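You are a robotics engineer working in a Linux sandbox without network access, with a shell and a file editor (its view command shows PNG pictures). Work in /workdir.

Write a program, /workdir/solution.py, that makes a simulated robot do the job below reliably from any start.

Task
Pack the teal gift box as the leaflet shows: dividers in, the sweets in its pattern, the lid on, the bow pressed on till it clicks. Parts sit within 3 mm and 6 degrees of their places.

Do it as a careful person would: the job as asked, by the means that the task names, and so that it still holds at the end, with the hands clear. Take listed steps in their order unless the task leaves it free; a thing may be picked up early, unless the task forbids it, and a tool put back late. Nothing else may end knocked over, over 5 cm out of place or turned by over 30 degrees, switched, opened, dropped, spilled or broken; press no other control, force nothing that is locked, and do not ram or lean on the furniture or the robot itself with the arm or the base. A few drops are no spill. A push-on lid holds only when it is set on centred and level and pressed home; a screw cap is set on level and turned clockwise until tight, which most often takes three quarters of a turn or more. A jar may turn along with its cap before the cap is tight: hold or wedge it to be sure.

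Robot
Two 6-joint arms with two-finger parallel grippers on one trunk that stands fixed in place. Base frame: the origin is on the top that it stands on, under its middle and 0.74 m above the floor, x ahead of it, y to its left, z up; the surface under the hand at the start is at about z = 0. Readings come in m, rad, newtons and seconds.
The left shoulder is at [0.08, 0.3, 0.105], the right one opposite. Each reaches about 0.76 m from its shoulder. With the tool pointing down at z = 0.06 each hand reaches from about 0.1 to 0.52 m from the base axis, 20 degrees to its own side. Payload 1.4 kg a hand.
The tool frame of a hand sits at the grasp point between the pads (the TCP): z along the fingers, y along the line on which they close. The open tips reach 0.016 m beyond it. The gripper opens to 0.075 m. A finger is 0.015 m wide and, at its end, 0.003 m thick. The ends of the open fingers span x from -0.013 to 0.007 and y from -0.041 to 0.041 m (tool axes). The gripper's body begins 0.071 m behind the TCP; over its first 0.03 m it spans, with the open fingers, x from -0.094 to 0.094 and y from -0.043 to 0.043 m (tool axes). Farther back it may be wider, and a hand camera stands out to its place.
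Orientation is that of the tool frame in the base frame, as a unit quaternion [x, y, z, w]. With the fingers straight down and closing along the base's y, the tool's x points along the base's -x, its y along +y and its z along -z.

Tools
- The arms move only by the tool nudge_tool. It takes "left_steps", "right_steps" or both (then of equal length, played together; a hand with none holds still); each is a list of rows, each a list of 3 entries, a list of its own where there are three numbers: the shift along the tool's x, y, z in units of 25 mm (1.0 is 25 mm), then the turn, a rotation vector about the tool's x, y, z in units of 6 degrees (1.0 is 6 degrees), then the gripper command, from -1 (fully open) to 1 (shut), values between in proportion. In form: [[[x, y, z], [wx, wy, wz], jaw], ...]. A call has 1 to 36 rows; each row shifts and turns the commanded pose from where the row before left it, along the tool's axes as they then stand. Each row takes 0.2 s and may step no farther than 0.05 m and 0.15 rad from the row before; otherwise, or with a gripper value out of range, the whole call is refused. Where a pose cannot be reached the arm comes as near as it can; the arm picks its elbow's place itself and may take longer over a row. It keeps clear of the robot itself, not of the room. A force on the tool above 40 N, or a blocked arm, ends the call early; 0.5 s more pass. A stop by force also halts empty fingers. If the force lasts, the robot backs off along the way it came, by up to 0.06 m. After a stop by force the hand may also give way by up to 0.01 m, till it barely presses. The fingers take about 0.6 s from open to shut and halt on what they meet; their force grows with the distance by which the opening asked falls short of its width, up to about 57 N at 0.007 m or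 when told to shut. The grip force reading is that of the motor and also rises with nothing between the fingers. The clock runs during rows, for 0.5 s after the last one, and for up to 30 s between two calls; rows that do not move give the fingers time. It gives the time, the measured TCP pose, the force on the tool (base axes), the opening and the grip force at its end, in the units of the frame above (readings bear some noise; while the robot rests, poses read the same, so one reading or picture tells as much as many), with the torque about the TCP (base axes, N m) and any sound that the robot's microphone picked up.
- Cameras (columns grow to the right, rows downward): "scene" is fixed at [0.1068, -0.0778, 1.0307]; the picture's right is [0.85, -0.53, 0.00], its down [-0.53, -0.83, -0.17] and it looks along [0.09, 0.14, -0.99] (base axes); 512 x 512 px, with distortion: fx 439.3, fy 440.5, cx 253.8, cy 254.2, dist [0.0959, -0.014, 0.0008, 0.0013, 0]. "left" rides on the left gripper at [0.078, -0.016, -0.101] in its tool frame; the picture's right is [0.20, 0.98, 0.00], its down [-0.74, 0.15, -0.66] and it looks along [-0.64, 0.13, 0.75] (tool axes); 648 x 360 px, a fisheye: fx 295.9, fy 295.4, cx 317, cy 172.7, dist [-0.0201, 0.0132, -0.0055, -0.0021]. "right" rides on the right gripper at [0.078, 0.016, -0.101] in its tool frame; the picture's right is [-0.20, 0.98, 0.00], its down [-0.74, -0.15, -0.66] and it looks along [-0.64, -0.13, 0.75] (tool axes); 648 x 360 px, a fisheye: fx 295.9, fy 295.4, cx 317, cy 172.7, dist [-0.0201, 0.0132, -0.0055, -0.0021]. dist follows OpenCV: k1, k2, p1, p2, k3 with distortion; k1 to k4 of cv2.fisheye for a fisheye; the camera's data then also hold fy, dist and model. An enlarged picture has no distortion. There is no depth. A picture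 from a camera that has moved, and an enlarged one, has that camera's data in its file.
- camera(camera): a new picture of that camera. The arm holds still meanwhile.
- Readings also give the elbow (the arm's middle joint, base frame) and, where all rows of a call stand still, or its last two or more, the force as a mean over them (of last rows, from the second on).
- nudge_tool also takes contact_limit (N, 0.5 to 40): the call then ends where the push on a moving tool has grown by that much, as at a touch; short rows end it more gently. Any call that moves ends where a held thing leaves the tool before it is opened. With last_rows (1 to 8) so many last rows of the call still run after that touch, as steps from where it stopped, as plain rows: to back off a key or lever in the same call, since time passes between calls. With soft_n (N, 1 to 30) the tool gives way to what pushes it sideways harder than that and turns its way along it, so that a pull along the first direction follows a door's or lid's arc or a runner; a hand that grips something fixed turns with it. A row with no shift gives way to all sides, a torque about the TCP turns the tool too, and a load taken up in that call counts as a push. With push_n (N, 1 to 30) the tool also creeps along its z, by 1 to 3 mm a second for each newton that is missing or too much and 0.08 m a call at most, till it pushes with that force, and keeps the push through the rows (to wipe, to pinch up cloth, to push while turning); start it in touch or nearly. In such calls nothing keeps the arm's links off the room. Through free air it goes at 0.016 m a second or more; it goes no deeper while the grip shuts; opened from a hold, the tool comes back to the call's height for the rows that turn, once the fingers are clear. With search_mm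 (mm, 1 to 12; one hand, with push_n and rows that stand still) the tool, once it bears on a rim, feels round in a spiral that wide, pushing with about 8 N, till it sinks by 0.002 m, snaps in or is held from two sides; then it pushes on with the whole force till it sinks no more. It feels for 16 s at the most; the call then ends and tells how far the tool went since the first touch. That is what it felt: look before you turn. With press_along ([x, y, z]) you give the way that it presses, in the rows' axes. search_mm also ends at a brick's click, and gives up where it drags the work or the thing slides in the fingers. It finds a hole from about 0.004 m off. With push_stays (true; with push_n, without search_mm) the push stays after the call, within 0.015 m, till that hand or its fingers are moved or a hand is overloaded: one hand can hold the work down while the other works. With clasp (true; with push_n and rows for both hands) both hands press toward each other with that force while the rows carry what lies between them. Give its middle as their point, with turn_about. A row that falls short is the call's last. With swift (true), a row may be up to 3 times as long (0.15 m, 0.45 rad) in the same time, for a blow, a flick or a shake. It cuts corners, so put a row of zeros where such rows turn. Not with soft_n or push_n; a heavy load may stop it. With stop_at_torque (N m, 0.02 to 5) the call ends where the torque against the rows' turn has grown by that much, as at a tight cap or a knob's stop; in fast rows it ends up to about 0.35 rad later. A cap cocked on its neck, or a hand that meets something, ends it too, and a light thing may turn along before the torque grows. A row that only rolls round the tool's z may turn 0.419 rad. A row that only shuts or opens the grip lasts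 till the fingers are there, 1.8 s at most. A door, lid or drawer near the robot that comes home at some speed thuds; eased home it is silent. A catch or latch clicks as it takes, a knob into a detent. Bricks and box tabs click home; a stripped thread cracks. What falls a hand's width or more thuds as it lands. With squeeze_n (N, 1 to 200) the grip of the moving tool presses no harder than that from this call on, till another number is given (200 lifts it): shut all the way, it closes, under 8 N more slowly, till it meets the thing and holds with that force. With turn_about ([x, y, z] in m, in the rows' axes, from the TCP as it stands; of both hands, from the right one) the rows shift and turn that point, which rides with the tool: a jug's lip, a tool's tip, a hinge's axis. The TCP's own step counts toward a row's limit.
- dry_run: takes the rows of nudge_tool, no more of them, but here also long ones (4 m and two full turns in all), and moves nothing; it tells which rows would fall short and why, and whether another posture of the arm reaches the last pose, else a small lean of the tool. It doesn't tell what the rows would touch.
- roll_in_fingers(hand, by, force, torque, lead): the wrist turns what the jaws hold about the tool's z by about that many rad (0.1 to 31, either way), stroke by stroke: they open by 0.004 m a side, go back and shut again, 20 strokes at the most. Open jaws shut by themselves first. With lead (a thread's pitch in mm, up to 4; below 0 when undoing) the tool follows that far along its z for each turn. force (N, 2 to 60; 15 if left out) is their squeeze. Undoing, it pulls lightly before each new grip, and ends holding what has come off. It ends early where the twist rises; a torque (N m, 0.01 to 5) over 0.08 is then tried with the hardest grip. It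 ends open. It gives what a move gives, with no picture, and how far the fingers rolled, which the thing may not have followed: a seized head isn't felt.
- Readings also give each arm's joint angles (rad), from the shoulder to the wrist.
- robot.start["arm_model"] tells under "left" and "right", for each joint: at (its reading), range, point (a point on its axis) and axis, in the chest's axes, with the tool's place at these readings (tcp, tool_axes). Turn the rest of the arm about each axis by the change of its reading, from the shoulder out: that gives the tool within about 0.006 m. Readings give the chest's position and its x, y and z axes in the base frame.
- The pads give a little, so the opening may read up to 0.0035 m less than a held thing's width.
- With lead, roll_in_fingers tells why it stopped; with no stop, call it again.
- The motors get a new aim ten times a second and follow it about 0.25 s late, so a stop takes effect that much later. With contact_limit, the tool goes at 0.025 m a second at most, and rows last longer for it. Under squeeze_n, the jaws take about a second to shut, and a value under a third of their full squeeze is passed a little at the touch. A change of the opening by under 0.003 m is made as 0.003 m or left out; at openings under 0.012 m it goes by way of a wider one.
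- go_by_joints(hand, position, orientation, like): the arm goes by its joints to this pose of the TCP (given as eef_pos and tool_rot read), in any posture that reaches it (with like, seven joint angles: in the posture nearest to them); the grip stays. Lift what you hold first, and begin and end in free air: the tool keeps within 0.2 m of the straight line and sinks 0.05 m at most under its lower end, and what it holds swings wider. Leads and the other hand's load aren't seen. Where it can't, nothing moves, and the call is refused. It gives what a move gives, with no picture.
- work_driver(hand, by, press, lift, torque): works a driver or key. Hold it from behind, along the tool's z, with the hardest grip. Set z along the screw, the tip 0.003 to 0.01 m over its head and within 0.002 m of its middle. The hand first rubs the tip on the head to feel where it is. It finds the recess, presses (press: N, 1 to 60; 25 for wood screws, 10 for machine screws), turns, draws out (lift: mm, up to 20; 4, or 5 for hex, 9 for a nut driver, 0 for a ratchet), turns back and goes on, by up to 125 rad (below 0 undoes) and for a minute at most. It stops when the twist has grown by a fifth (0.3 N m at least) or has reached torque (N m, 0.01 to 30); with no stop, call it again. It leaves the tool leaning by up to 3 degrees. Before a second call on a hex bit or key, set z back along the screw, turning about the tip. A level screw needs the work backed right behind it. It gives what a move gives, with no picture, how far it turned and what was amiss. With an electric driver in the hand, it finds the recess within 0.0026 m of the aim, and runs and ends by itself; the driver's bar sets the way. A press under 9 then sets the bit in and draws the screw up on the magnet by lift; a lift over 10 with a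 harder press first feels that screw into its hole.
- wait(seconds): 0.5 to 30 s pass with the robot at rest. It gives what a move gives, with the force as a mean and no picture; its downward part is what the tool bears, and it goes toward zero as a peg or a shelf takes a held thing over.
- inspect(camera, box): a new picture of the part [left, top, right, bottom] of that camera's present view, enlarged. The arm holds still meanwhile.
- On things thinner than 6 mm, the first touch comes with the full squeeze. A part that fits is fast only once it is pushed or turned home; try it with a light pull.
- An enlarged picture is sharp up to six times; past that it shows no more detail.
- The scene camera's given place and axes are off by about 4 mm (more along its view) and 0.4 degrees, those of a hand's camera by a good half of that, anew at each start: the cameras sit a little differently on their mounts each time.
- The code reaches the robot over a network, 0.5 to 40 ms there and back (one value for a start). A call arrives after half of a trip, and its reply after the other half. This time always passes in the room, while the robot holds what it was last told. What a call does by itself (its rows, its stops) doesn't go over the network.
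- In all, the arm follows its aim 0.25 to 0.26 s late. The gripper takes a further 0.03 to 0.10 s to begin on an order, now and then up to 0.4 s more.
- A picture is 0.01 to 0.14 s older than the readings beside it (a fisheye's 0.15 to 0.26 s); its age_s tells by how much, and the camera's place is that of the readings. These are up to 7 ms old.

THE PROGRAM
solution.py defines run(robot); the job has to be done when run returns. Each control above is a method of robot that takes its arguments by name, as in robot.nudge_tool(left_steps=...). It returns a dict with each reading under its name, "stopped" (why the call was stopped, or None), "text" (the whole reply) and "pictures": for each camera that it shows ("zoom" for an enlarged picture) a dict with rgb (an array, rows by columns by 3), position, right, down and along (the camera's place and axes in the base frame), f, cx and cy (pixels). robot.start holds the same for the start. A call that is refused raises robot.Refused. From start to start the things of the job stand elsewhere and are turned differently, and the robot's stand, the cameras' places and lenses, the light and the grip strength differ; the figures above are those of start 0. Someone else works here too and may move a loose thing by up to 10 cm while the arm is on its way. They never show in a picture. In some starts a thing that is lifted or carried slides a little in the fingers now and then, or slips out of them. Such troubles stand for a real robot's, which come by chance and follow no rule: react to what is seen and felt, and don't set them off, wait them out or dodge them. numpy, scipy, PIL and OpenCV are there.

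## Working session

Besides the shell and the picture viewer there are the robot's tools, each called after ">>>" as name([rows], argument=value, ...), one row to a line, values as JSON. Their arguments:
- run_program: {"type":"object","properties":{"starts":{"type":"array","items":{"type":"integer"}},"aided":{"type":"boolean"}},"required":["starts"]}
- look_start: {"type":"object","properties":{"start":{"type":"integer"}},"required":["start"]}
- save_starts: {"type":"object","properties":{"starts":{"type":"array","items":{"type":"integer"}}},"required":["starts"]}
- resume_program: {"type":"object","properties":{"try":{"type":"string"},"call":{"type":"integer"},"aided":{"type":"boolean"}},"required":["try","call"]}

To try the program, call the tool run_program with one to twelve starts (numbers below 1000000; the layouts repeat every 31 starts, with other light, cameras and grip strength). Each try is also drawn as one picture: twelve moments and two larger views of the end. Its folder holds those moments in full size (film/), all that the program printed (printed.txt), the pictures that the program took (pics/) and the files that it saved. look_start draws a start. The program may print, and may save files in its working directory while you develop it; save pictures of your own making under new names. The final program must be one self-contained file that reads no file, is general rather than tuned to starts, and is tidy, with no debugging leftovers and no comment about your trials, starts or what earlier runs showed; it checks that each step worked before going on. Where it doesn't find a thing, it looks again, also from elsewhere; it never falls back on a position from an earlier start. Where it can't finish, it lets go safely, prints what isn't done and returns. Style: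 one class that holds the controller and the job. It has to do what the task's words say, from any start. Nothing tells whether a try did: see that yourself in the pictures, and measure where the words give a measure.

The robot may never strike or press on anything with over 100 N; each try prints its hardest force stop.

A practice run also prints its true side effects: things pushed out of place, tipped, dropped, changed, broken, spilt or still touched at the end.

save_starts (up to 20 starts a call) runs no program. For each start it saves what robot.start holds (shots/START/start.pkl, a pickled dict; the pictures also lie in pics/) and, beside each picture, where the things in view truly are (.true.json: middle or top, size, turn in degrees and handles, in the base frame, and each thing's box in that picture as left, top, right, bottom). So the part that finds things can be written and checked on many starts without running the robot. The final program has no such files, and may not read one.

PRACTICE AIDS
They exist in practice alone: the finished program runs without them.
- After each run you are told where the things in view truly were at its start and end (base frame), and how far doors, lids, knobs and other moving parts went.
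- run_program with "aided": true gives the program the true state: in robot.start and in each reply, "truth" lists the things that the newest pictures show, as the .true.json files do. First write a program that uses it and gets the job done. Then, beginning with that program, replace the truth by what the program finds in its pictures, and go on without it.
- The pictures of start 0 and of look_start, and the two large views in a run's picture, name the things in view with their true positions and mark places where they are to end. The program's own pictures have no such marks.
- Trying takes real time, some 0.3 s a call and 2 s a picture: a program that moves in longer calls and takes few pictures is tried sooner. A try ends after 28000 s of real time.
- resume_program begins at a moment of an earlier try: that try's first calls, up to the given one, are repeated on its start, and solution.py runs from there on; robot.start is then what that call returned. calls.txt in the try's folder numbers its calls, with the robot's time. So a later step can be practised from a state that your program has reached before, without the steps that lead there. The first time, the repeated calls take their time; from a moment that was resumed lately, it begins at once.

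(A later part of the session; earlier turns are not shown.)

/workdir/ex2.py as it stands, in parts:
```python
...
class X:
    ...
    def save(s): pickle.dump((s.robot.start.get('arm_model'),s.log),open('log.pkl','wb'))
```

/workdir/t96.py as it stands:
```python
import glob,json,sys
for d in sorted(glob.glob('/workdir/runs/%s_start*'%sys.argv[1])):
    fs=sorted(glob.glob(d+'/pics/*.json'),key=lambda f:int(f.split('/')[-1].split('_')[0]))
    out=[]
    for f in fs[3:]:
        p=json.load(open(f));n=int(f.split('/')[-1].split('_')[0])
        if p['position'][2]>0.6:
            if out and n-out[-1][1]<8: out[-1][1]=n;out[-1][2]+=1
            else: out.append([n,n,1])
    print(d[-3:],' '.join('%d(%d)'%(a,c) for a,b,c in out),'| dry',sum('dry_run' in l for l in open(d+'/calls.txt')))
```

>>> run_program(starts=[402,390,379,376,383,385,393,396,399,401])

```text
start 402: the program ran to its end; ended at 1885 s after 1043 calls; force stops 0; side effects: none; picture: runs/046_start402/film.png
truly, at the start (base frame, m): teal gift box middle [0.245, 0.221, 0.013], turned -165.0 degrees; long divider middle [0.177, 0.503, 0.017], turned -101.0 degrees; long divider middle [0.211, 0.496, 0.017], turned -101.0 degrees; short divider middle [0.245, 0.489, 0.017], turned -101.0 degrees; short divider middle [0.28, 0.483, 0.017], turned -101.0 degrees; short divider middle [0.314, 0.476, 0.017], turned -101.0 degrees; chocolate sweet middle [0.221, 0.0, 0.019], turned -110.0 degrees; chocolate sweet middle [0.2, -0.056, 0.019], turned -73.0 degrees; chocolate sweet middle [0.179, -0.112, 0.019], turned -36.0 degrees; chocolate sweet middle [0.158, -0.168, 0.019], turned 1.0 degrees; coconut sweet middle [0.277, -0.02, 0.019], turned -73.0 degrees; coconut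 sweet middle [0.256, -0.077, 0.019], turned -36.0 degrees; coconut sweet middle [0.236, -0.133, 0.019], turned 1.0 degrees; coconut sweet middle [0.215, -0.189, 0.019], turned 38.0 degrees; pink sweet middle [0.333, -0.041, 0.019], turned -36.0 degrees; pink sweet middle [0.313, -0.097, 0.019], turned 1.0 degrees
truly, at the end (base frame, m): teal gift box middle [0.245, 0.223, 0.013], turned -165.0 degrees; long divider middle [0.239, 0.245, 0.014], turned -165.0 degrees; long divider middle [0.252, 0.2, 0.014], turned -165.0 degrees; short divider middle [0.291, 0.235, 0.014], turned 105.0 degrees; short divider middle [0.246, 0.223, 0.014], turned 105.0 degrees; short divider middle [0.2, 0.21, 0.014], turned 105.0 degrees; chocolate sweet middle [0.325, 0.196, 0.02], turned -79.0 degrees; chocolate sweet middle [0.164, 0.25, 0.02], turned -163.0 degrees; chocolate sweet middle [0.189, 0.16, 0.02], turned -80.0 degrees; chocolate sweet middle [0.301, 0.287, 0.02], turned 111.0 degrees; coconut sweet middle [0.28, 0.184, 0.02], turned 75.0 degrees; coconut sweet middle [0.21, 0.261, 0.02], turned -54.0 degrees; coconut sweet middle [0.315, 0.24, 0.02], turned 92.0 degrees; coconut sweet middle [0.176, 0.206, 0.02], turned -123.0 degrees; pink sweet middle [0.224, 0.218, 0.02], turned 26.0 degrees; pink sweet middle [0.267, 0.229, 0.02], turned 77.0 degrees
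The gift box is packed.

start 390: the program ran to its end; ended at 1806 s after 987 calls; force stops 0; side effects: none; picture: runs/046_start390/film.png
truly, at the start (base frame, m): teal gift box middle [0.238, 0.276, 0.013], turned -172.0 degrees; long divider middle [0.097, 0.547, 0.017], turned -95.0 degrees; long divider middle [0.132, 0.544, 0.017], turned -95.0 degrees; short divider middle [0.166, 0.541, 0.017], turned -95.0 degrees; short divider middle [0.201, 0.539, 0.017], turned -95.0 degrees; short divider middle [0.236, 0.536, 0.017], turned -95.0 degrees; chocolate sweet middle [0.281, 0.053, 0.019], turned -71.0 degrees; chocolate sweet middle [0.3, -0.004, 0.019], turned -34.0 degrees; chocolate sweet middle [0.32, -0.061, 0.019], turned 3.0 degrees; chocolate sweet middle [0.339, -0.117, 0.019], turned 40.0 degrees; coconut sweet middle [0.337, 0.072, 0.019], turned -34.0 degrees; coconut sweet middle [0.357, 0.016, 0.019], turned 3.0 degrees; coconut sweet middle [0.376, -0.041, 0.019], turned 40.0 degrees; coconut sweet middle [0.396, -0.098, 0.019], turned 77.0 degrees; pink sweet middle [0.394, 0.092, 0.019], turned 3.0 degrees; pink sweet middle [0.414, 0.035, 0.019], turned 40.0 degrees
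truly, at the end (base frame, m): teal gift box middle [0.237, 0.278, 0.013], turned -172.0 degrees; long divider middle [0.24, 0.254, 0.014], turned -172.0 degrees; long divider middle [0.233, 0.301, 0.014], turned -172.0 degrees; short divider middle [0.237, 0.277, 0.014], turned 98.0 degrees; short divider middle [0.283, 0.284, 0.014], turned 98.0 degrees; short divider middle [0.19, 0.271, 0.014], turned 98.0 degrees; chocolate sweet middle [0.159, 0.312, 0.02], turned 113.0 degrees; chocolate sweet middle [0.173, 0.221, 0.02], turned -39.0 degrees; chocolate sweet middle [0.313, 0.241, 0.02], turned 71.0 degrees; chocolate sweet middle [0.3, 0.334, 0.02], turned 111.0 degrees; coconut sweet middle [0.166, 0.268, 0.02], turned -67.0 degrees; coconut sweet middle [0.207, 0.32, 0.02], turned 10.0 degrees; coconut sweet middle [0.268, 0.235, 0.02], turned 87.0 degrees; coconut sweet middle [0.309, 0.287, 0.02], turned 130.0 degrees; pink sweet middle [0.214, 0.274, 0.02], turned 159.0 degrees; pink sweet middle [0.221, 0.227, 0.02], turned 79.0 degrees
The gift box is packed.

start 379: the program ran to its end; ended at 1589 s after 911 calls; force stops 0; side effects: none; picture: runs/046_start379/film.png
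truly, at the start (base frame, m): teal gift box middle [0.228, 0.124, 0.013], turned 77.0 degrees; long divider middle [0.184, 0.367, 0.017], turned -87.0 degrees; long divider middle [0.219, 0.369, 0.017], turned -87.0 degrees; short divider middle [0.253, 0.371, 0.017], turned -87.0 degrees; short divider middle [0.288, 0.373, 0.017], turned -87.0 degrees; short divider middle [0.323, 0.375, 0.017], turned -87.0 degrees; chocolate sweet middle [0.239, -0.107, 0.019], turned -91.0 degrees; chocolate sweet middle [0.238, -0.167, 0.019], turned -54.0 degrees; chocolate sweet middle [0.237, -0.227, 0.019], turned -17.0 degrees; chocolate sweet middle [0.236, -0.287, 0.019], turned 20.0 degrees; coconut sweet middle [0.299, -0.108, 0.019], turned -54.0 degrees; coconut sweet middle [0.298, -0.168, 0.019], turned -17.0 degrees; coconut sweet middle [0.297, -0.228, 0.019], turned 20.0 degrees; coconut sweet middle [0.296, -0.288, 0.019], turned 57.0 degrees; pink sweet middle [0.359, -0.109, 0.019], turned -17.0 degrees; pink sweet middle [0.358, -0.169, 0.019], turned 20.0 degrees
truly, at the end (base frame, m): teal gift box middle [0.228, 0.126, 0.013], turned 78.0 degrees; long divider middle [0.251, 0.121, 0.014], turned 78.0 degrees; long divider middle [0.205, 0.131, 0.014], turned 78.0 degrees; short divider middle [0.238, 0.172, 0.014], turned 167.0 degrees; short divider middle [0.228, 0.126, 0.014], turned 168.0 degrees; short divider middle [0.218, 0.08, 0.014], turned 168.0 degrees; chocolate sweet middle [0.197, 0.206, 0.02], turned -133.0 degrees; chocolate sweet middle [0.289, 0.185, 0.02], turned 1.0 degrees; chocolate sweet middle [0.258, 0.047, 0.02], turned 0.0 degrees; chocolate sweet middle [0.167, 0.069, 0.02], turned 112.0 degrees; coconut sweet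 middle [0.245, 0.195, 0.02], turned -6.0 degrees; coconut sweet middle [0.278, 0.139, 0.02], turned 77.0 degrees; coconut sweet middle [0.178, 0.113, 0.02], turned -7.0 degrees; coconut sweet middle [0.213, 0.056, 0.02], turned 134.0 degrees; pink sweet middle [0.269, 0.094, 0.02], turned 31.0 degrees; pink sweet middle [0.224, 0.102, 0.02], turned 67.0 degrees
The gift box is packed.

start 376: the program ran to its end; ended at 1449 s after 797 calls; force stops 0; side effects: none; picture: runs/046_start376/film.png
truly, at the start (base frame, m): teal gift box middle [0.249, 0.219, 0.013], turned 133.0 degrees; long divider middle [0.143, 0.488, 0.017], turned -98.0 degrees; long divider middle [0.177, 0.484, 0.017], turned -98.0 degrees; short divider middle [0.212, 0.479, 0.017], turned -98.0 degrees; short divider middle [0.247, 0.474, 0.017], turned -98.0 degrees; short divider middle [0.281, 0.469, 0.017], turned -98.0 degrees; chocolate sweet middle [0.193, 0.005, 0.019], turned -88.0 degrees; chocolate sweet middle [0.196, -0.055, 0.019], turned -51.0 degrees; chocolate sweet middle [0.198, -0.115, 0.019], turned -14.0 degrees; chocolate sweet middle [0.201, -0.175, 0.019], turned 23.0 degrees; coconut sweet middle [0.253, 0.007, 0.019], turned -51.0 degrees; coconut sweet middle [0.256, -0.053, 0.019], turned -14.0 degrees; coconut sweet middle [0.258, -0.113, 0.019], turned 23.0 degrees; coconut sweet middle [0.261, -0.173, 0.019], turned 60.0 degrees; pink sweet middle [0.313, 0.009, 0.019], turned -14.0 degrees; pink sweet middle [0.316, -0.051, 0.019], turned 23.0 degrees
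truly, at the end (base frame, m): teal gift box middle [0.251, 0.217, 0.013], turned 133.0 degrees; long divider middle [0.268, 0.233, 0.014], turned 133.0 degrees; long divider middle [0.234, 0.201, 0.014], turned 133.0 degrees; short divider middle [0.282, 0.182, 0.014], turned -137.0 degrees; short divider middle [0.251, 0.217, 0.014], turned -137.0 degrees; short divider middle [0.219, 0.252, 0.014], turned -137.0 degrees; chocolate sweet middle [0.334, 0.196, 0.02], turned -30.0 degrees; chocolate sweet middle [0.168, 0.238, 0.02], turned 98.0 degrees; chocolate sweet middle [0.237, 0.302, 0.02], turned 104.0 degrees; chocolate sweet middle [0.265, 0.134, 0.02], turned 52.0 degrees; coconut sweet middle [0.269, 0.266, 0.02], turned 8.0 degrees; coconut sweet middle [0.203, 0.269, 0.02], turned 177.0 degrees; coconut sweet middle [0.299, 0.165, 0.02], turned 36.0 degrees; coconut sweet middle [0.234, 0.168, 0.02], turned 73.0 degrees; pink sweet middle [0.235, 0.235, 0.02], turned -17.0 degrees; pink sweet middle [0.302, 0.232, 0.02], turned 36.0 degrees
The gift box is packed.

start 383: the program ran to its end; ended at 1546 s after 846 calls; force stops 0; side effects: none; picture: runs/046_start383/film.png
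truly, at the start (base frame, m): teal gift box middle [0.265, -0.041, 0.013], turned -82.0 degrees; long divider middle [0.235, 0.29, 0.017], turned -119.0 degrees; long divider middle [0.266, 0.273, 0.017], turned -119.0 degrees; short divider middle [0.297, 0.256, 0.017], turned -119.0 degrees; short divider middle [0.327, 0.24, 0.017], turned -119.0 degrees; short divider middle [0.358, 0.223, 0.017], turned -119.0 degrees; chocolate sweet middle [0.218, -0.242, 0.019], turned -98.0 degrees; chocolate sweet middle [0.209, -0.301, 0.019], turned -61.0 degrees; chocolate sweet middle [0.2, -0.36, 0.019], turned -24.0 degrees; chocolate sweet middle [0.192, -0.42, 0.019], turned 13.0 degrees; coconut sweet middle [0.277, -0.25, 0.019], turned -61.0 degrees; coconut sweet middle [0.268, -0.31, 0.019], turned -24.0 degrees; coconut sweet middle [0.26, -0.369, 0.019], turned 13.0 degrees; coconut sweet middle [0.251, -0.428, 0.019], turned 50.0 degrees; pink sweet middle [0.337, -0.259, 0.019], turned -24.0 degrees; pink sweet middle [0.328, -0.319, 0.019], turned 13.0 degrees
truly, at the end (base frame, m): teal gift box middle [0.266, -0.041, 0.013], turned -82.0 degrees; long divider middle [0.289, -0.038, 0.014], turned 98.0 degrees; long divider middle [0.243, -0.045, 0.014], turned 98.0 degrees; short divider middle [0.273, -0.088, 0.014], turned -172.0 degrees; short divider middle [0.266, -0.041, 0.014], turned -172.0 degrees; short divider middle [0.259, 0.005, 0.014], turned -172.0 degrees; chocolate sweet middle [0.21, 0.022, 0.02], turned -46.0 degrees; chocolate sweet middle [0.321, -0.106, 0.02], turned 22.0 degrees; chocolate sweet middle [0.304, 0.033, 0.02], turned 134.0 degrees; chocolate sweet middle [0.229, -0.118, 0.02], turned 126.0 degrees; coconut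 sweet middle [0.309, -0.013, 0.02], turned -113.0 degrees; coconut sweet middle [0.224, -0.07, 0.02], turned 30.0 degrees; coconut sweet middle [0.257, 0.029, 0.02], turned 36.0 degrees; coconut sweet middle [0.276, -0.11, 0.02], turned 131.0 degrees; pink sweet middle [0.269, -0.065, 0.02], turned 13.0 degrees; pink sweet middle [0.263, -0.018, 0.02], turned 67.0 degrees
The gift box is packed.

start 385: the program ran to its end; ended at 1523 s after 841 calls; force stops 0; side effects: none; picture: runs/046_start385/film.png
truly, at the start (base frame, m): teal gift box middle [0.277, -0.006, 0.013], turned -95.0 degrees; long divider middle [0.267, 0.226, 0.017], turned -76.0 degrees; long divider middle [0.301, 0.235, 0.017], turned -76.0 degrees; short divider middle [0.335, 0.243, 0.017], turned -76.0 degrees; short divider middle [0.369, 0.252, 0.017], turned -76.0 degrees; short divider middle [0.403, 0.26, 0.017], turned -76.0 degrees; chocolate sweet middle [0.19, -0.239, 0.019], turned -80.0 degrees; chocolate sweet middle [0.201, -0.299, 0.019], turned -43.0 degrees; chocolate sweet middle [0.211, -0.358, 0.019], turned -6.0 degrees; chocolate sweet middle [0.221, -0.417, 0.019], turned 31.0 degrees; coconut sweet middle [0.249, -0.229, 0.019], turned -43.0 degrees; coconut sweet middle [0.26, -0.288, 0.019], turned -6.0 degrees; coconut sweet middle [0.27, -0.348, 0.019], turned 31.0 degrees; coconut sweet middle [0.28, -0.407, 0.019], turned 68.0 degrees; pink sweet middle [0.309, -0.219, 0.019], turned -6.0 degrees; pink sweet middle [0.319, -0.278, 0.019], turned 31.0 degrees
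truly, at the end (base frame, m): teal gift box middle [0.279, -0.007, 0.013], turned -96.0 degrees; long divider middle [0.255, -0.005, 0.014], turned -96.0 degrees; long divider middle [0.302, -0.009, 0.014], turned -96.0 degrees; short divider middle [0.274, -0.054, 0.014], turned -6.0 degrees; short divider middle [0.278, -0.007, 0.014], turned -6.0 degrees; short divider middle [0.283, 0.04, 0.014], turned -5.0 degrees; chocolate sweet middle [0.317, -0.082, 0.02], turned -27.0 degrees; chocolate sweet middle [0.224, -0.073, 0.02], turned 70.0 degrees; chocolate sweet middle [0.332, 0.06, 0.02], turned 92.0 degrees; chocolate sweet middle [0.239, 0.066, 0.02], turned -156.0 degrees; coconut sweet middle [0.23, -0.025, 0.02], turned -19.0 degrees; coconut sweet middle [0.271, -0.077, 0.02], turned 33.0 degrees; coconut sweet middle [0.328, 0.011, 0.02], turned 174.0 degrees; coconut sweet middle [0.285, 0.062, 0.02], turned -178.0 degrees; pink sweet middle [0.324, -0.034, 0.02], turned 21.0 degrees; pink sweet middle [0.281, 0.017, 0.02], turned 70.0 degrees
The gift box is packed.

start 393: the program ran to its end; ended at 2012 s after 1224 calls; force stops 0; side effects: none; picture: runs/046_start393/film.png
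truly, at the start (base frame, m): teal gift box middle [0.162, -0.065, 0.013], turned 98.0 degrees; long divider middle [0.179, 0.202, 0.017], turned -80.0 degrees; long divider middle [0.213, 0.208, 0.017], turned -80.0 degrees; short divider middle [0.248, 0.214, 0.017], turned -80.0 degrees; short divider middle [0.282, 0.221, 0.017], turned -80.0 degrees; short divider middle [0.317, 0.227, 0.017], turned -80.0 degrees; chocolate sweet middle [0.305, -0.236, 0.019], turned -109.0 degrees; chocolate sweet middle [0.286, -0.293, 0.019], turned -72.0 degrees; chocolate sweet middle [0.267, -0.35, 0.019], turned -35.0 degrees; chocolate sweet middle [0.247, -0.407, 0.019], turned 2.0 degrees; coconut sweet middle [0.362, -0.255, 0.019], turned -72.0 degrees; coconut sweet middle [0.343, -0.312, 0.019], turned -35.0 degrees; coconut sweet middle [0.323, -0.369, 0.019], turned 2.0 degrees; coconut sweet middle [0.304, -0.426, 0.019], turned 39.0 degrees; pink sweet middle [0.419, -0.274, 0.019], turned -35.0 degrees; pink sweet middle [0.399, -0.331, 0.019], turned 2.0 degrees
truly, at the end (base frame, m): teal gift box middle [0.16, -0.06, 0.013], turned 98.0 degrees; long divider middle [0.136, -0.064, 0.014], turned -82.0 degrees; long divider middle [0.183, -0.058, 0.014], turned -82.0 degrees; short divider middle [0.166, -0.107, 0.014], turned 8.0 degrees; short divider middle [0.16, -0.06, 0.014], turned 7.0 degrees; short divider middle [0.153, -0.014, 0.014], turned -173.0 degrees; chocolate sweet middle [0.216, -0.125, 0.02], turned -71.0 degrees; chocolate sweet middle [0.122, -0.138, 0.02], turned -20.0 degrees; chocolate sweet middle [0.103, 0.004, 0.02], turned 36.0 degrees; chocolate sweet middle [0.198, 0.016, 0.02], turned 85.0 degrees; coconut sweet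 middle [0.169, -0.13, 0.02], turned -34.0 degrees; coconut sweet middle [0.204, -0.032, 0.02], turned 17.0 degrees; coconut sweet middle [0.116, -0.091, 0.02], turned 25.0 degrees; coconut sweet middle [0.151, 0.011, 0.02], turned 123.0 degrees; pink sweet middle [0.209, -0.078, 0.02], turned 18.0 degrees; pink sweet middle [0.163, -0.083, 0.02], turned 55.0 degrees
The gift box is packed.

start 396: the program ran to its end; ended at 1449 s after 815 calls; force stops 0; side effects: none; picture: runs/046_start396/film.png
truly, at the start (base frame, m): teal gift box middle [0.223, 0.212, 0.013], turned 99.0 degrees; long divider middle [0.123, 0.469, 0.017], turned -86.0 degrees; long divider middle [0.158, 0.472, 0.017], turned -86.0 degrees; short divider middle [0.193, 0.475, 0.017], turned -86.0 degrees; short divider middle [0.228, 0.477, 0.017], turned -86.0 degrees; short divider middle [0.262, 0.48, 0.017], turned -86.0 degrees; chocolate sweet middle [0.32, -0.001, 0.019], turned -85.0 degrees; chocolate sweet middle [0.326, -0.061, 0.019], turned -48.0 degrees; chocolate sweet middle [0.332, -0.121, 0.019], turned -11.0 degrees; chocolate sweet middle [0.337, -0.18, 0.019], turned 26.0 degrees; coconut sweet middle [0.38, 0.005, 0.019], turned -48.0 degrees; coconut sweet middle [0.386, -0.055, 0.019], turned -11.0 degrees; coconut sweet middle [0.391, -0.115, 0.019], turned 26.0 degrees; coconut sweet middle [0.397, -0.175, 0.019], turned 63.0 degrees; pink sweet middle [0.44, 0.01, 0.019], turned -11.0 degrees; pink sweet middle [0.445, -0.049, 0.019], turned 26.0 degrees
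truly, at the end (base frame, m): teal gift box middle [0.223, 0.214, 0.013], turned 99.0 degrees; long divider middle [0.246, 0.217, 0.014], turned 99.0 degrees; long divider middle [0.2, 0.21, 0.014], turned 99.0 degrees; short divider middle [0.23, 0.167, 0.014], turned -171.0 degrees; short divider middle [0.216, 0.26, 0.014], turned -171.0 degrees; short divider middle [0.223, 0.214, 0.014], turned -171.0 degrees; chocolate sweet middle [0.164, 0.275, 0.02], turned 59.0 degrees; chocolate sweet middle [0.26, 0.289, 0.02], turned 24.0 degrees; chocolate sweet middle [0.28, 0.152, 0.02], turned 13.0 degrees; chocolate sweet middle [0.187, 0.136, 0.02], turned 46.0 degrees; coconut sweet middle [0.212, 0.284, 0.02], turned -53.0 degrees; coconut sweet middle [0.266, 0.244, 0.02], turned 48.0 degrees; coconut sweet middle [0.182, 0.185, 0.02], turned 51.0 degrees; coconut sweet middle [0.233, 0.143, 0.02], turned 147.0 degrees; pink sweet middle [0.172, 0.23, 0.02], turned 26.0 degrees; pink sweet middle [0.221, 0.237, 0.02], turned 82.0 degrees
The gift box is packed.

start 399: the program ran to its end; ended at 1362 s after 795 calls; force stops 0; side effects: none; picture: runs/046_start399/film.png
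truly, at the start (base frame, m): teal gift box middle [0.186, 0.097, 0.013], turned -178.0 degrees; long divider middle [0.256, 0.293, 0.017], turned -51.0 degrees; long divider middle [0.283, 0.315, 0.017], turned -51.0 degrees; short divider middle [0.31, 0.337, 0.017], turned -51.0 degrees; short divider middle [0.338, 0.359, 0.017], turned -51.0 degrees; short divider middle [0.365, 0.381, 0.017], turned -51.0 degrees; chocolate sweet middle [0.324, -0.102, 0.019], turned -110.0 degrees; chocolate sweet middle [0.303, -0.159, 0.019], turned -73.0 degrees; chocolate sweet middle [0.282, -0.215, 0.019], turned -36.0 degrees; chocolate sweet middle [0.261, -0.271, 0.019], turned 1.0 degrees; coconut sweet middle [0.38, -0.123, 0.019], turned -73.0 degrees; coconut sweet middle [0.359, -0.179, 0.019], turned -36.0 degrees; coconut sweet middle [0.338, -0.236, 0.019], turned 1.0 degrees; coconut sweet middle [0.317, -0.292, 0.019], turned 38.0 degrees; pink sweet middle [0.436, -0.144, 0.019], turned -36.0 degrees; pink sweet middle [0.415, -0.2, 0.019], turned 1.0 degrees
truly, at the end (base frame, m): teal gift box middle [0.186, 0.097, 0.013], turned -178.0 degrees; long divider middle [0.187, 0.073, 0.014], turned 2.0 degrees; long divider middle [0.186, 0.12, 0.014], turned 2.0 degrees; short divider middle [0.14, 0.094, 0.014], turned -88.0 degrees; short divider middle [0.233, 0.098, 0.014], turned -88.0 degrees; short divider middle [0.187, 0.097, 0.014], turned -88.0 degrees; chocolate sweet middle [0.254, 0.147, 0.02], turned -47.0 degrees; chocolate sweet middle [0.118, 0.048, 0.02], turned -163.0 degrees; chocolate sweet middle [0.114, 0.142, 0.02], turned 42.0 degrees; chocolate sweet middle [0.259, 0.053, 0.02], turned 33.0 degrees; coconut sweet middle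 [0.161, 0.143, 0.02], turned -12.0 degrees; coconut sweet middle [0.257, 0.099, 0.02], turned 42.0 degrees; coconut sweet middle [0.117, 0.094, 0.02], turned -12.0 degrees; coconut sweet middle [0.211, 0.051, 0.02], turned 176.0 degrees; pink sweet middle [0.21, 0.098, 0.02], turned -9.0 degrees; pink sweet middle [0.209, 0.145, 0.02], turned 78.0 degrees
The gift box is packed.

start 401: the program ran to its end; ended at 1346 s after 754 calls; force stops 0; side effects: none; picture: runs/046_start401/film.png
truly, at the start (base frame, m): teal gift box middle [0.214, 0.049, 0.013], turned -85.0 degrees; long divider middle [0.231, 0.304, 0.017], turned -89.0 degrees; long divider middle [0.266, 0.305, 0.017], turned -89.0 degrees; short divider middle [0.301, 0.305, 0.017], turned -89.0 degrees; short divider middle [0.336, 0.306, 0.017], turned -89.0 degrees; short divider middle [0.371, 0.306, 0.017], turned -89.0 degrees; chocolate sweet middle [0.215, -0.202, 0.019], turned -70.0 degrees; chocolate sweet middle [0.235, -0.258, 0.019], turned -33.0 degrees; chocolate sweet middle [0.255, -0.315, 0.019], turned 4.0 degrees; chocolate sweet middle [0.275, -0.371, 0.019], turned 41.0 degrees; coconut sweet middle [0.272, -0.182, 0.019], turned -33.0 degrees; coconut sweet middle [0.292, -0.238, 0.019], turned 4.0 degrees; coconut sweet middle [0.312, -0.295, 0.019], turned 41.0 degrees; coconut sweet middle [0.332, -0.351, 0.019], turned 78.0 degrees; pink sweet middle [0.328, -0.162, 0.019], turned 4.0 degrees; pink sweet middle [0.348, -0.218, 0.019], turned 41.0 degrees
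truly, at the end (base frame, m): teal gift box middle [0.215, 0.045, 0.013], turned -86.0 degrees; long divider middle [0.192, 0.044, 0.014], turned 94.0 degrees; long divider middle [0.239, 0.047, 0.014], turned 94.0 degrees; short divider middle [0.212, 0.092, 0.014], turned -176.0 degrees; short divider middle [0.215, 0.045, 0.014], turned -176.0 degrees; short divider middle [0.219, -0.002, 0.014], turned -176.0 degrees; chocolate sweet middle [0.163, 0.111, 0.02], turned 9.0 degrees; chocolate sweet middle [0.173, -0.028, 0.02], turned 2.0 degrees; chocolate sweet middle [0.267, -0.022, 0.02], turned 99.0 degrees; chocolate sweet middle [0.256, 0.119, 0.02], turned 105.0 degrees; coconut sweet middle [0.261, 0.072, 0.02], turned -14.0 degrees; coconut sweet middle [0.22, -0.024, 0.02], turned 37.0 degrees; coconut sweet middle [0.171, 0.02, 0.02], turned 91.0 degrees; coconut sweet middle [0.21, 0.115, 0.02], turned -173.0 degrees; pink sweet middle [0.213, 0.069, 0.02], turned 23.0 degrees; pink sweet middle [0.218, 0.022, 0.02], turned 30.0 degrees
The gift box is packed.
```

```bash
cd /workdir && cat > t101.py <<'E'
import numpy as np,glob
from PIL import Image
D={402:((245,223,-165),"325 196 164 250 189 160 301 287 280 184 210 261 315 240 176 206 224 218 267 229"),
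390:((237,278,-172),"159 312 173 221 313 241 300 334 166 268 207 320 268 235 309 287 214 274 221 227"),
379:((228,126,78),"197 206 289 185 258 47 167 69 245 195 278 139 178 113 213 56 269 94 224 102"),
376:((251,217,133),"334 196 168 238 237 302 265 134 269 266 203 269 299 165 234 168 235 235 302 232"),
383:((266,-41,-82),"210 22 321 -106 304 33 229 -118 309 -13 224 -70 257 29 276 -110 269 -65 263 -18"),
385:((279,-7,-96),"317 -82 224 -73 332 60 239 66 230 -25 271 -77 328 11 285 62 324 -34 281 17"),
393:((160,-60,98),"216 -125 122 -138 103 4 198 16 169 -130 204 -32 116 -91 151 11 209 -78 163 -83"),
396:((223,214,99),"164 275 260 289 280 152 187 136 212 284 266 244 182 185 233 143 172 230 221 237"),
399:((186,97,-178),"254 147 118 48 114 142 259 53 161 143 257 99 117 94 211 51 210 98 209 145"),
401:((215,45,-86),"163 111 173 -28 267 -22 256 119 261 72 220 -24 171 20 210 115 213 69 218 22")}
P=["CKPC","KPPK","CPKC"]
for s,((x,y,a),t) in D.items():
    p=np.array(t.split(),float).reshape(-1,2)-(x,y);c,n=np.cos(np.radians(a)),np.sin(np.radians(a));q=p@np.array([[c,-n],[n,c]])
    i=np.round((q[:,0]+70.5)/47).astype(int);j=np.round((47-q[:,1])/47).astype(int)
    e=np.hypot(q[:,0]+70.5-47*i,47-q[:,1]-47*j)
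    print(s,''.join(P[b][a] for a,b in zip(i,j)),e.max().round(1))
ims=[Image.open(sorted(glob.glob(f'runs/046_start{s}/film/*'))[-2]).convert('RGB').resize((480,400)) for s in D]
M=Image.new('RGB',(480*4,400*3))
for k,im in enumerate(ims): M.paste(im,(k%4*480,k//4*400))
M.save('end046.png')
E
python t101.py; timeout 25 python t96.py 046 | cut -c1-220 | tail -40
```

```text
402 CCCCKKKKPP 2.3
390 CCCCKKKKPP 3.2
379 CCCCKKKKPP 2.3
376 CCCCKKKKPP 1.6
383 CCCCKKKKPP 2.7
385 CCCCKKKKPP 2.1
393 CCCCKKKKPP 2.1
396 CCCCKKKKPP 2.6
399 CCCCKKKKPP 1.6
401 CCCCKKKKPP 2.1
376 4(9) 47(17) | dry 3
379 4(8) 48(8) | dry 3
383 4(8) 48(8) 272(7) | dry 3
385 4(8) 47(8) 258(7) | dry 3
390 4(7) 45(13) 155(12) 218(12) | dry 3
393 4(8) 48(8) 335(7) 457(7) 582(7) 631(7) | dry 3
396 4(8) 46(8) 817(8) | dry 3
399 4(8) 48(8) 552(7) | dry 3
401 4(8) 47(8) | dry 3
402 4(8) 46(8) 602(7) | dry 3
```

View /workdir/end046.png

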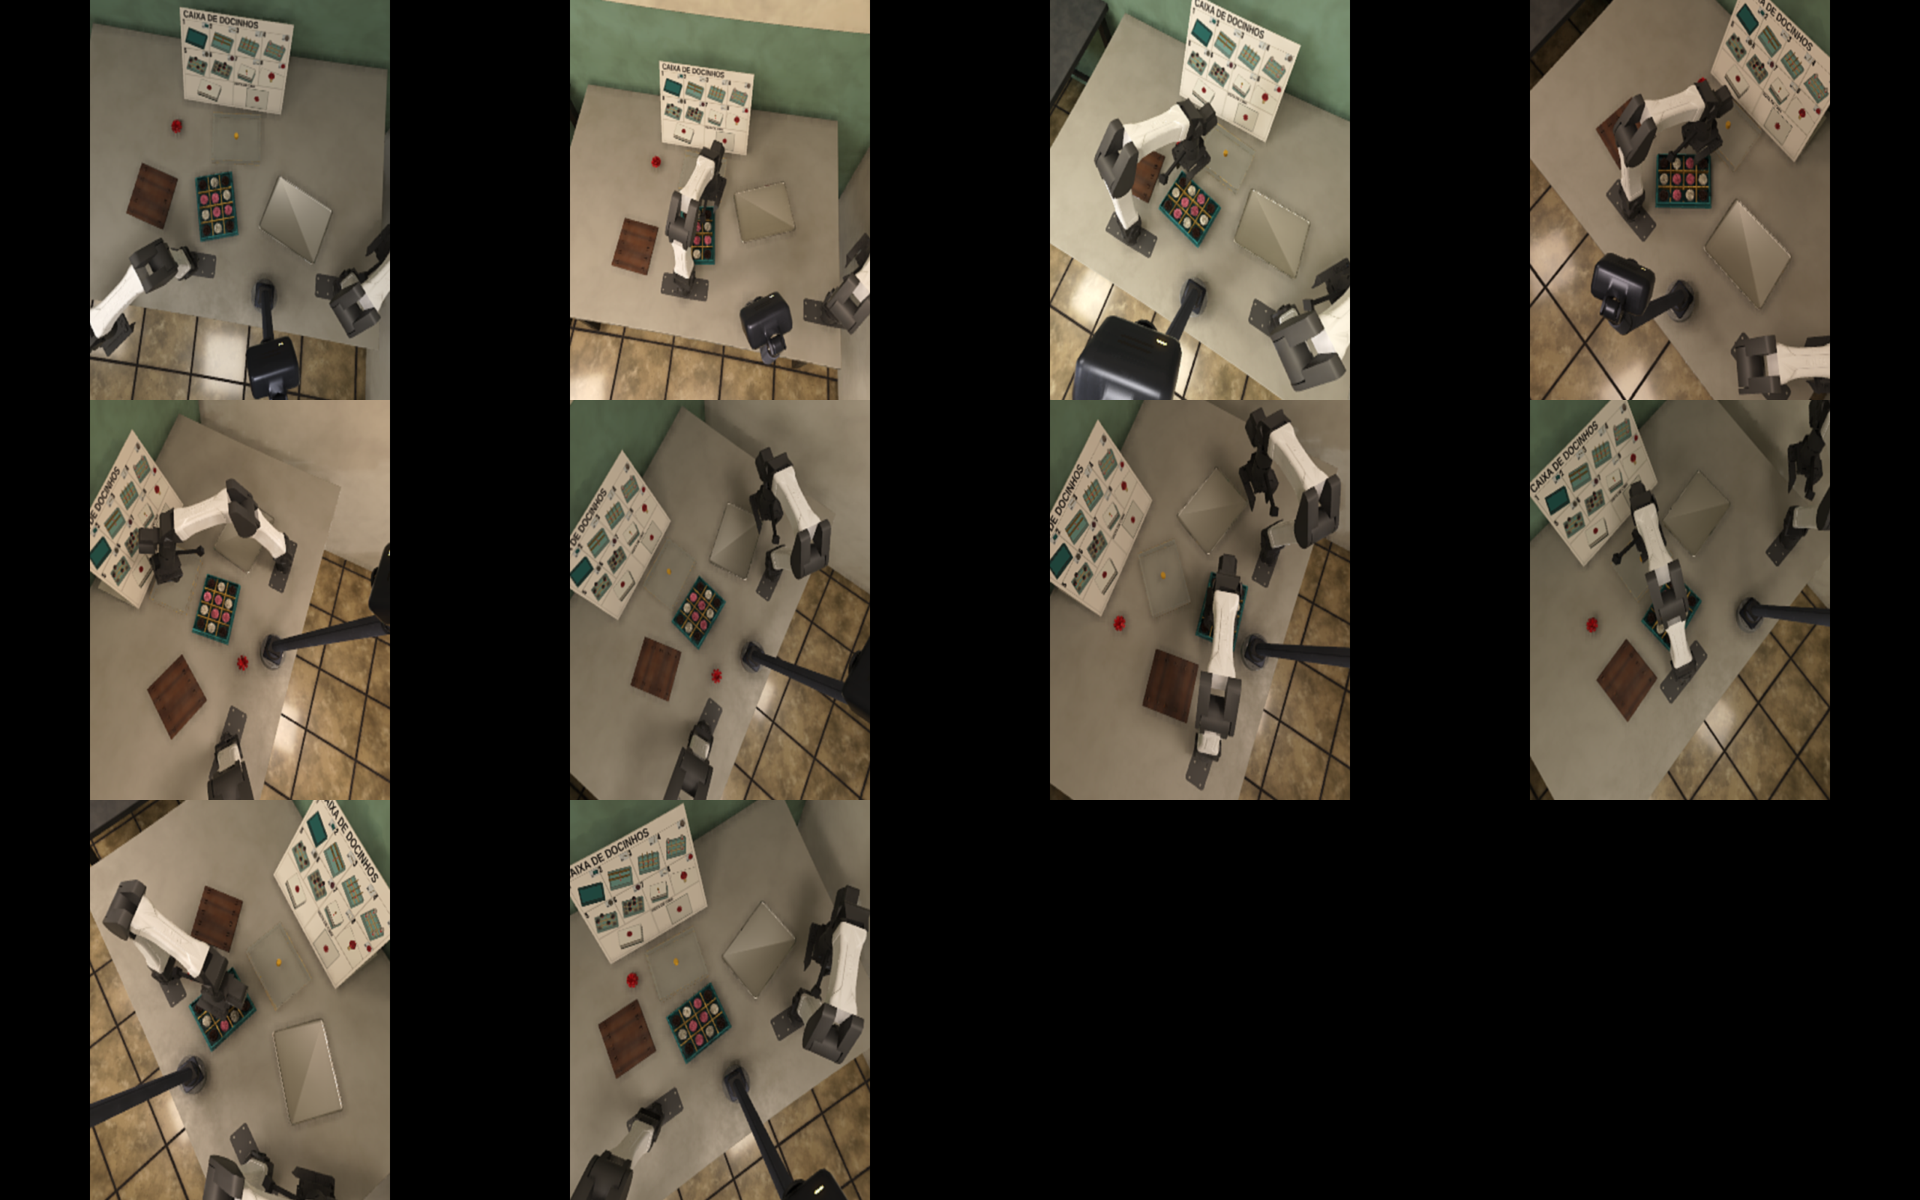

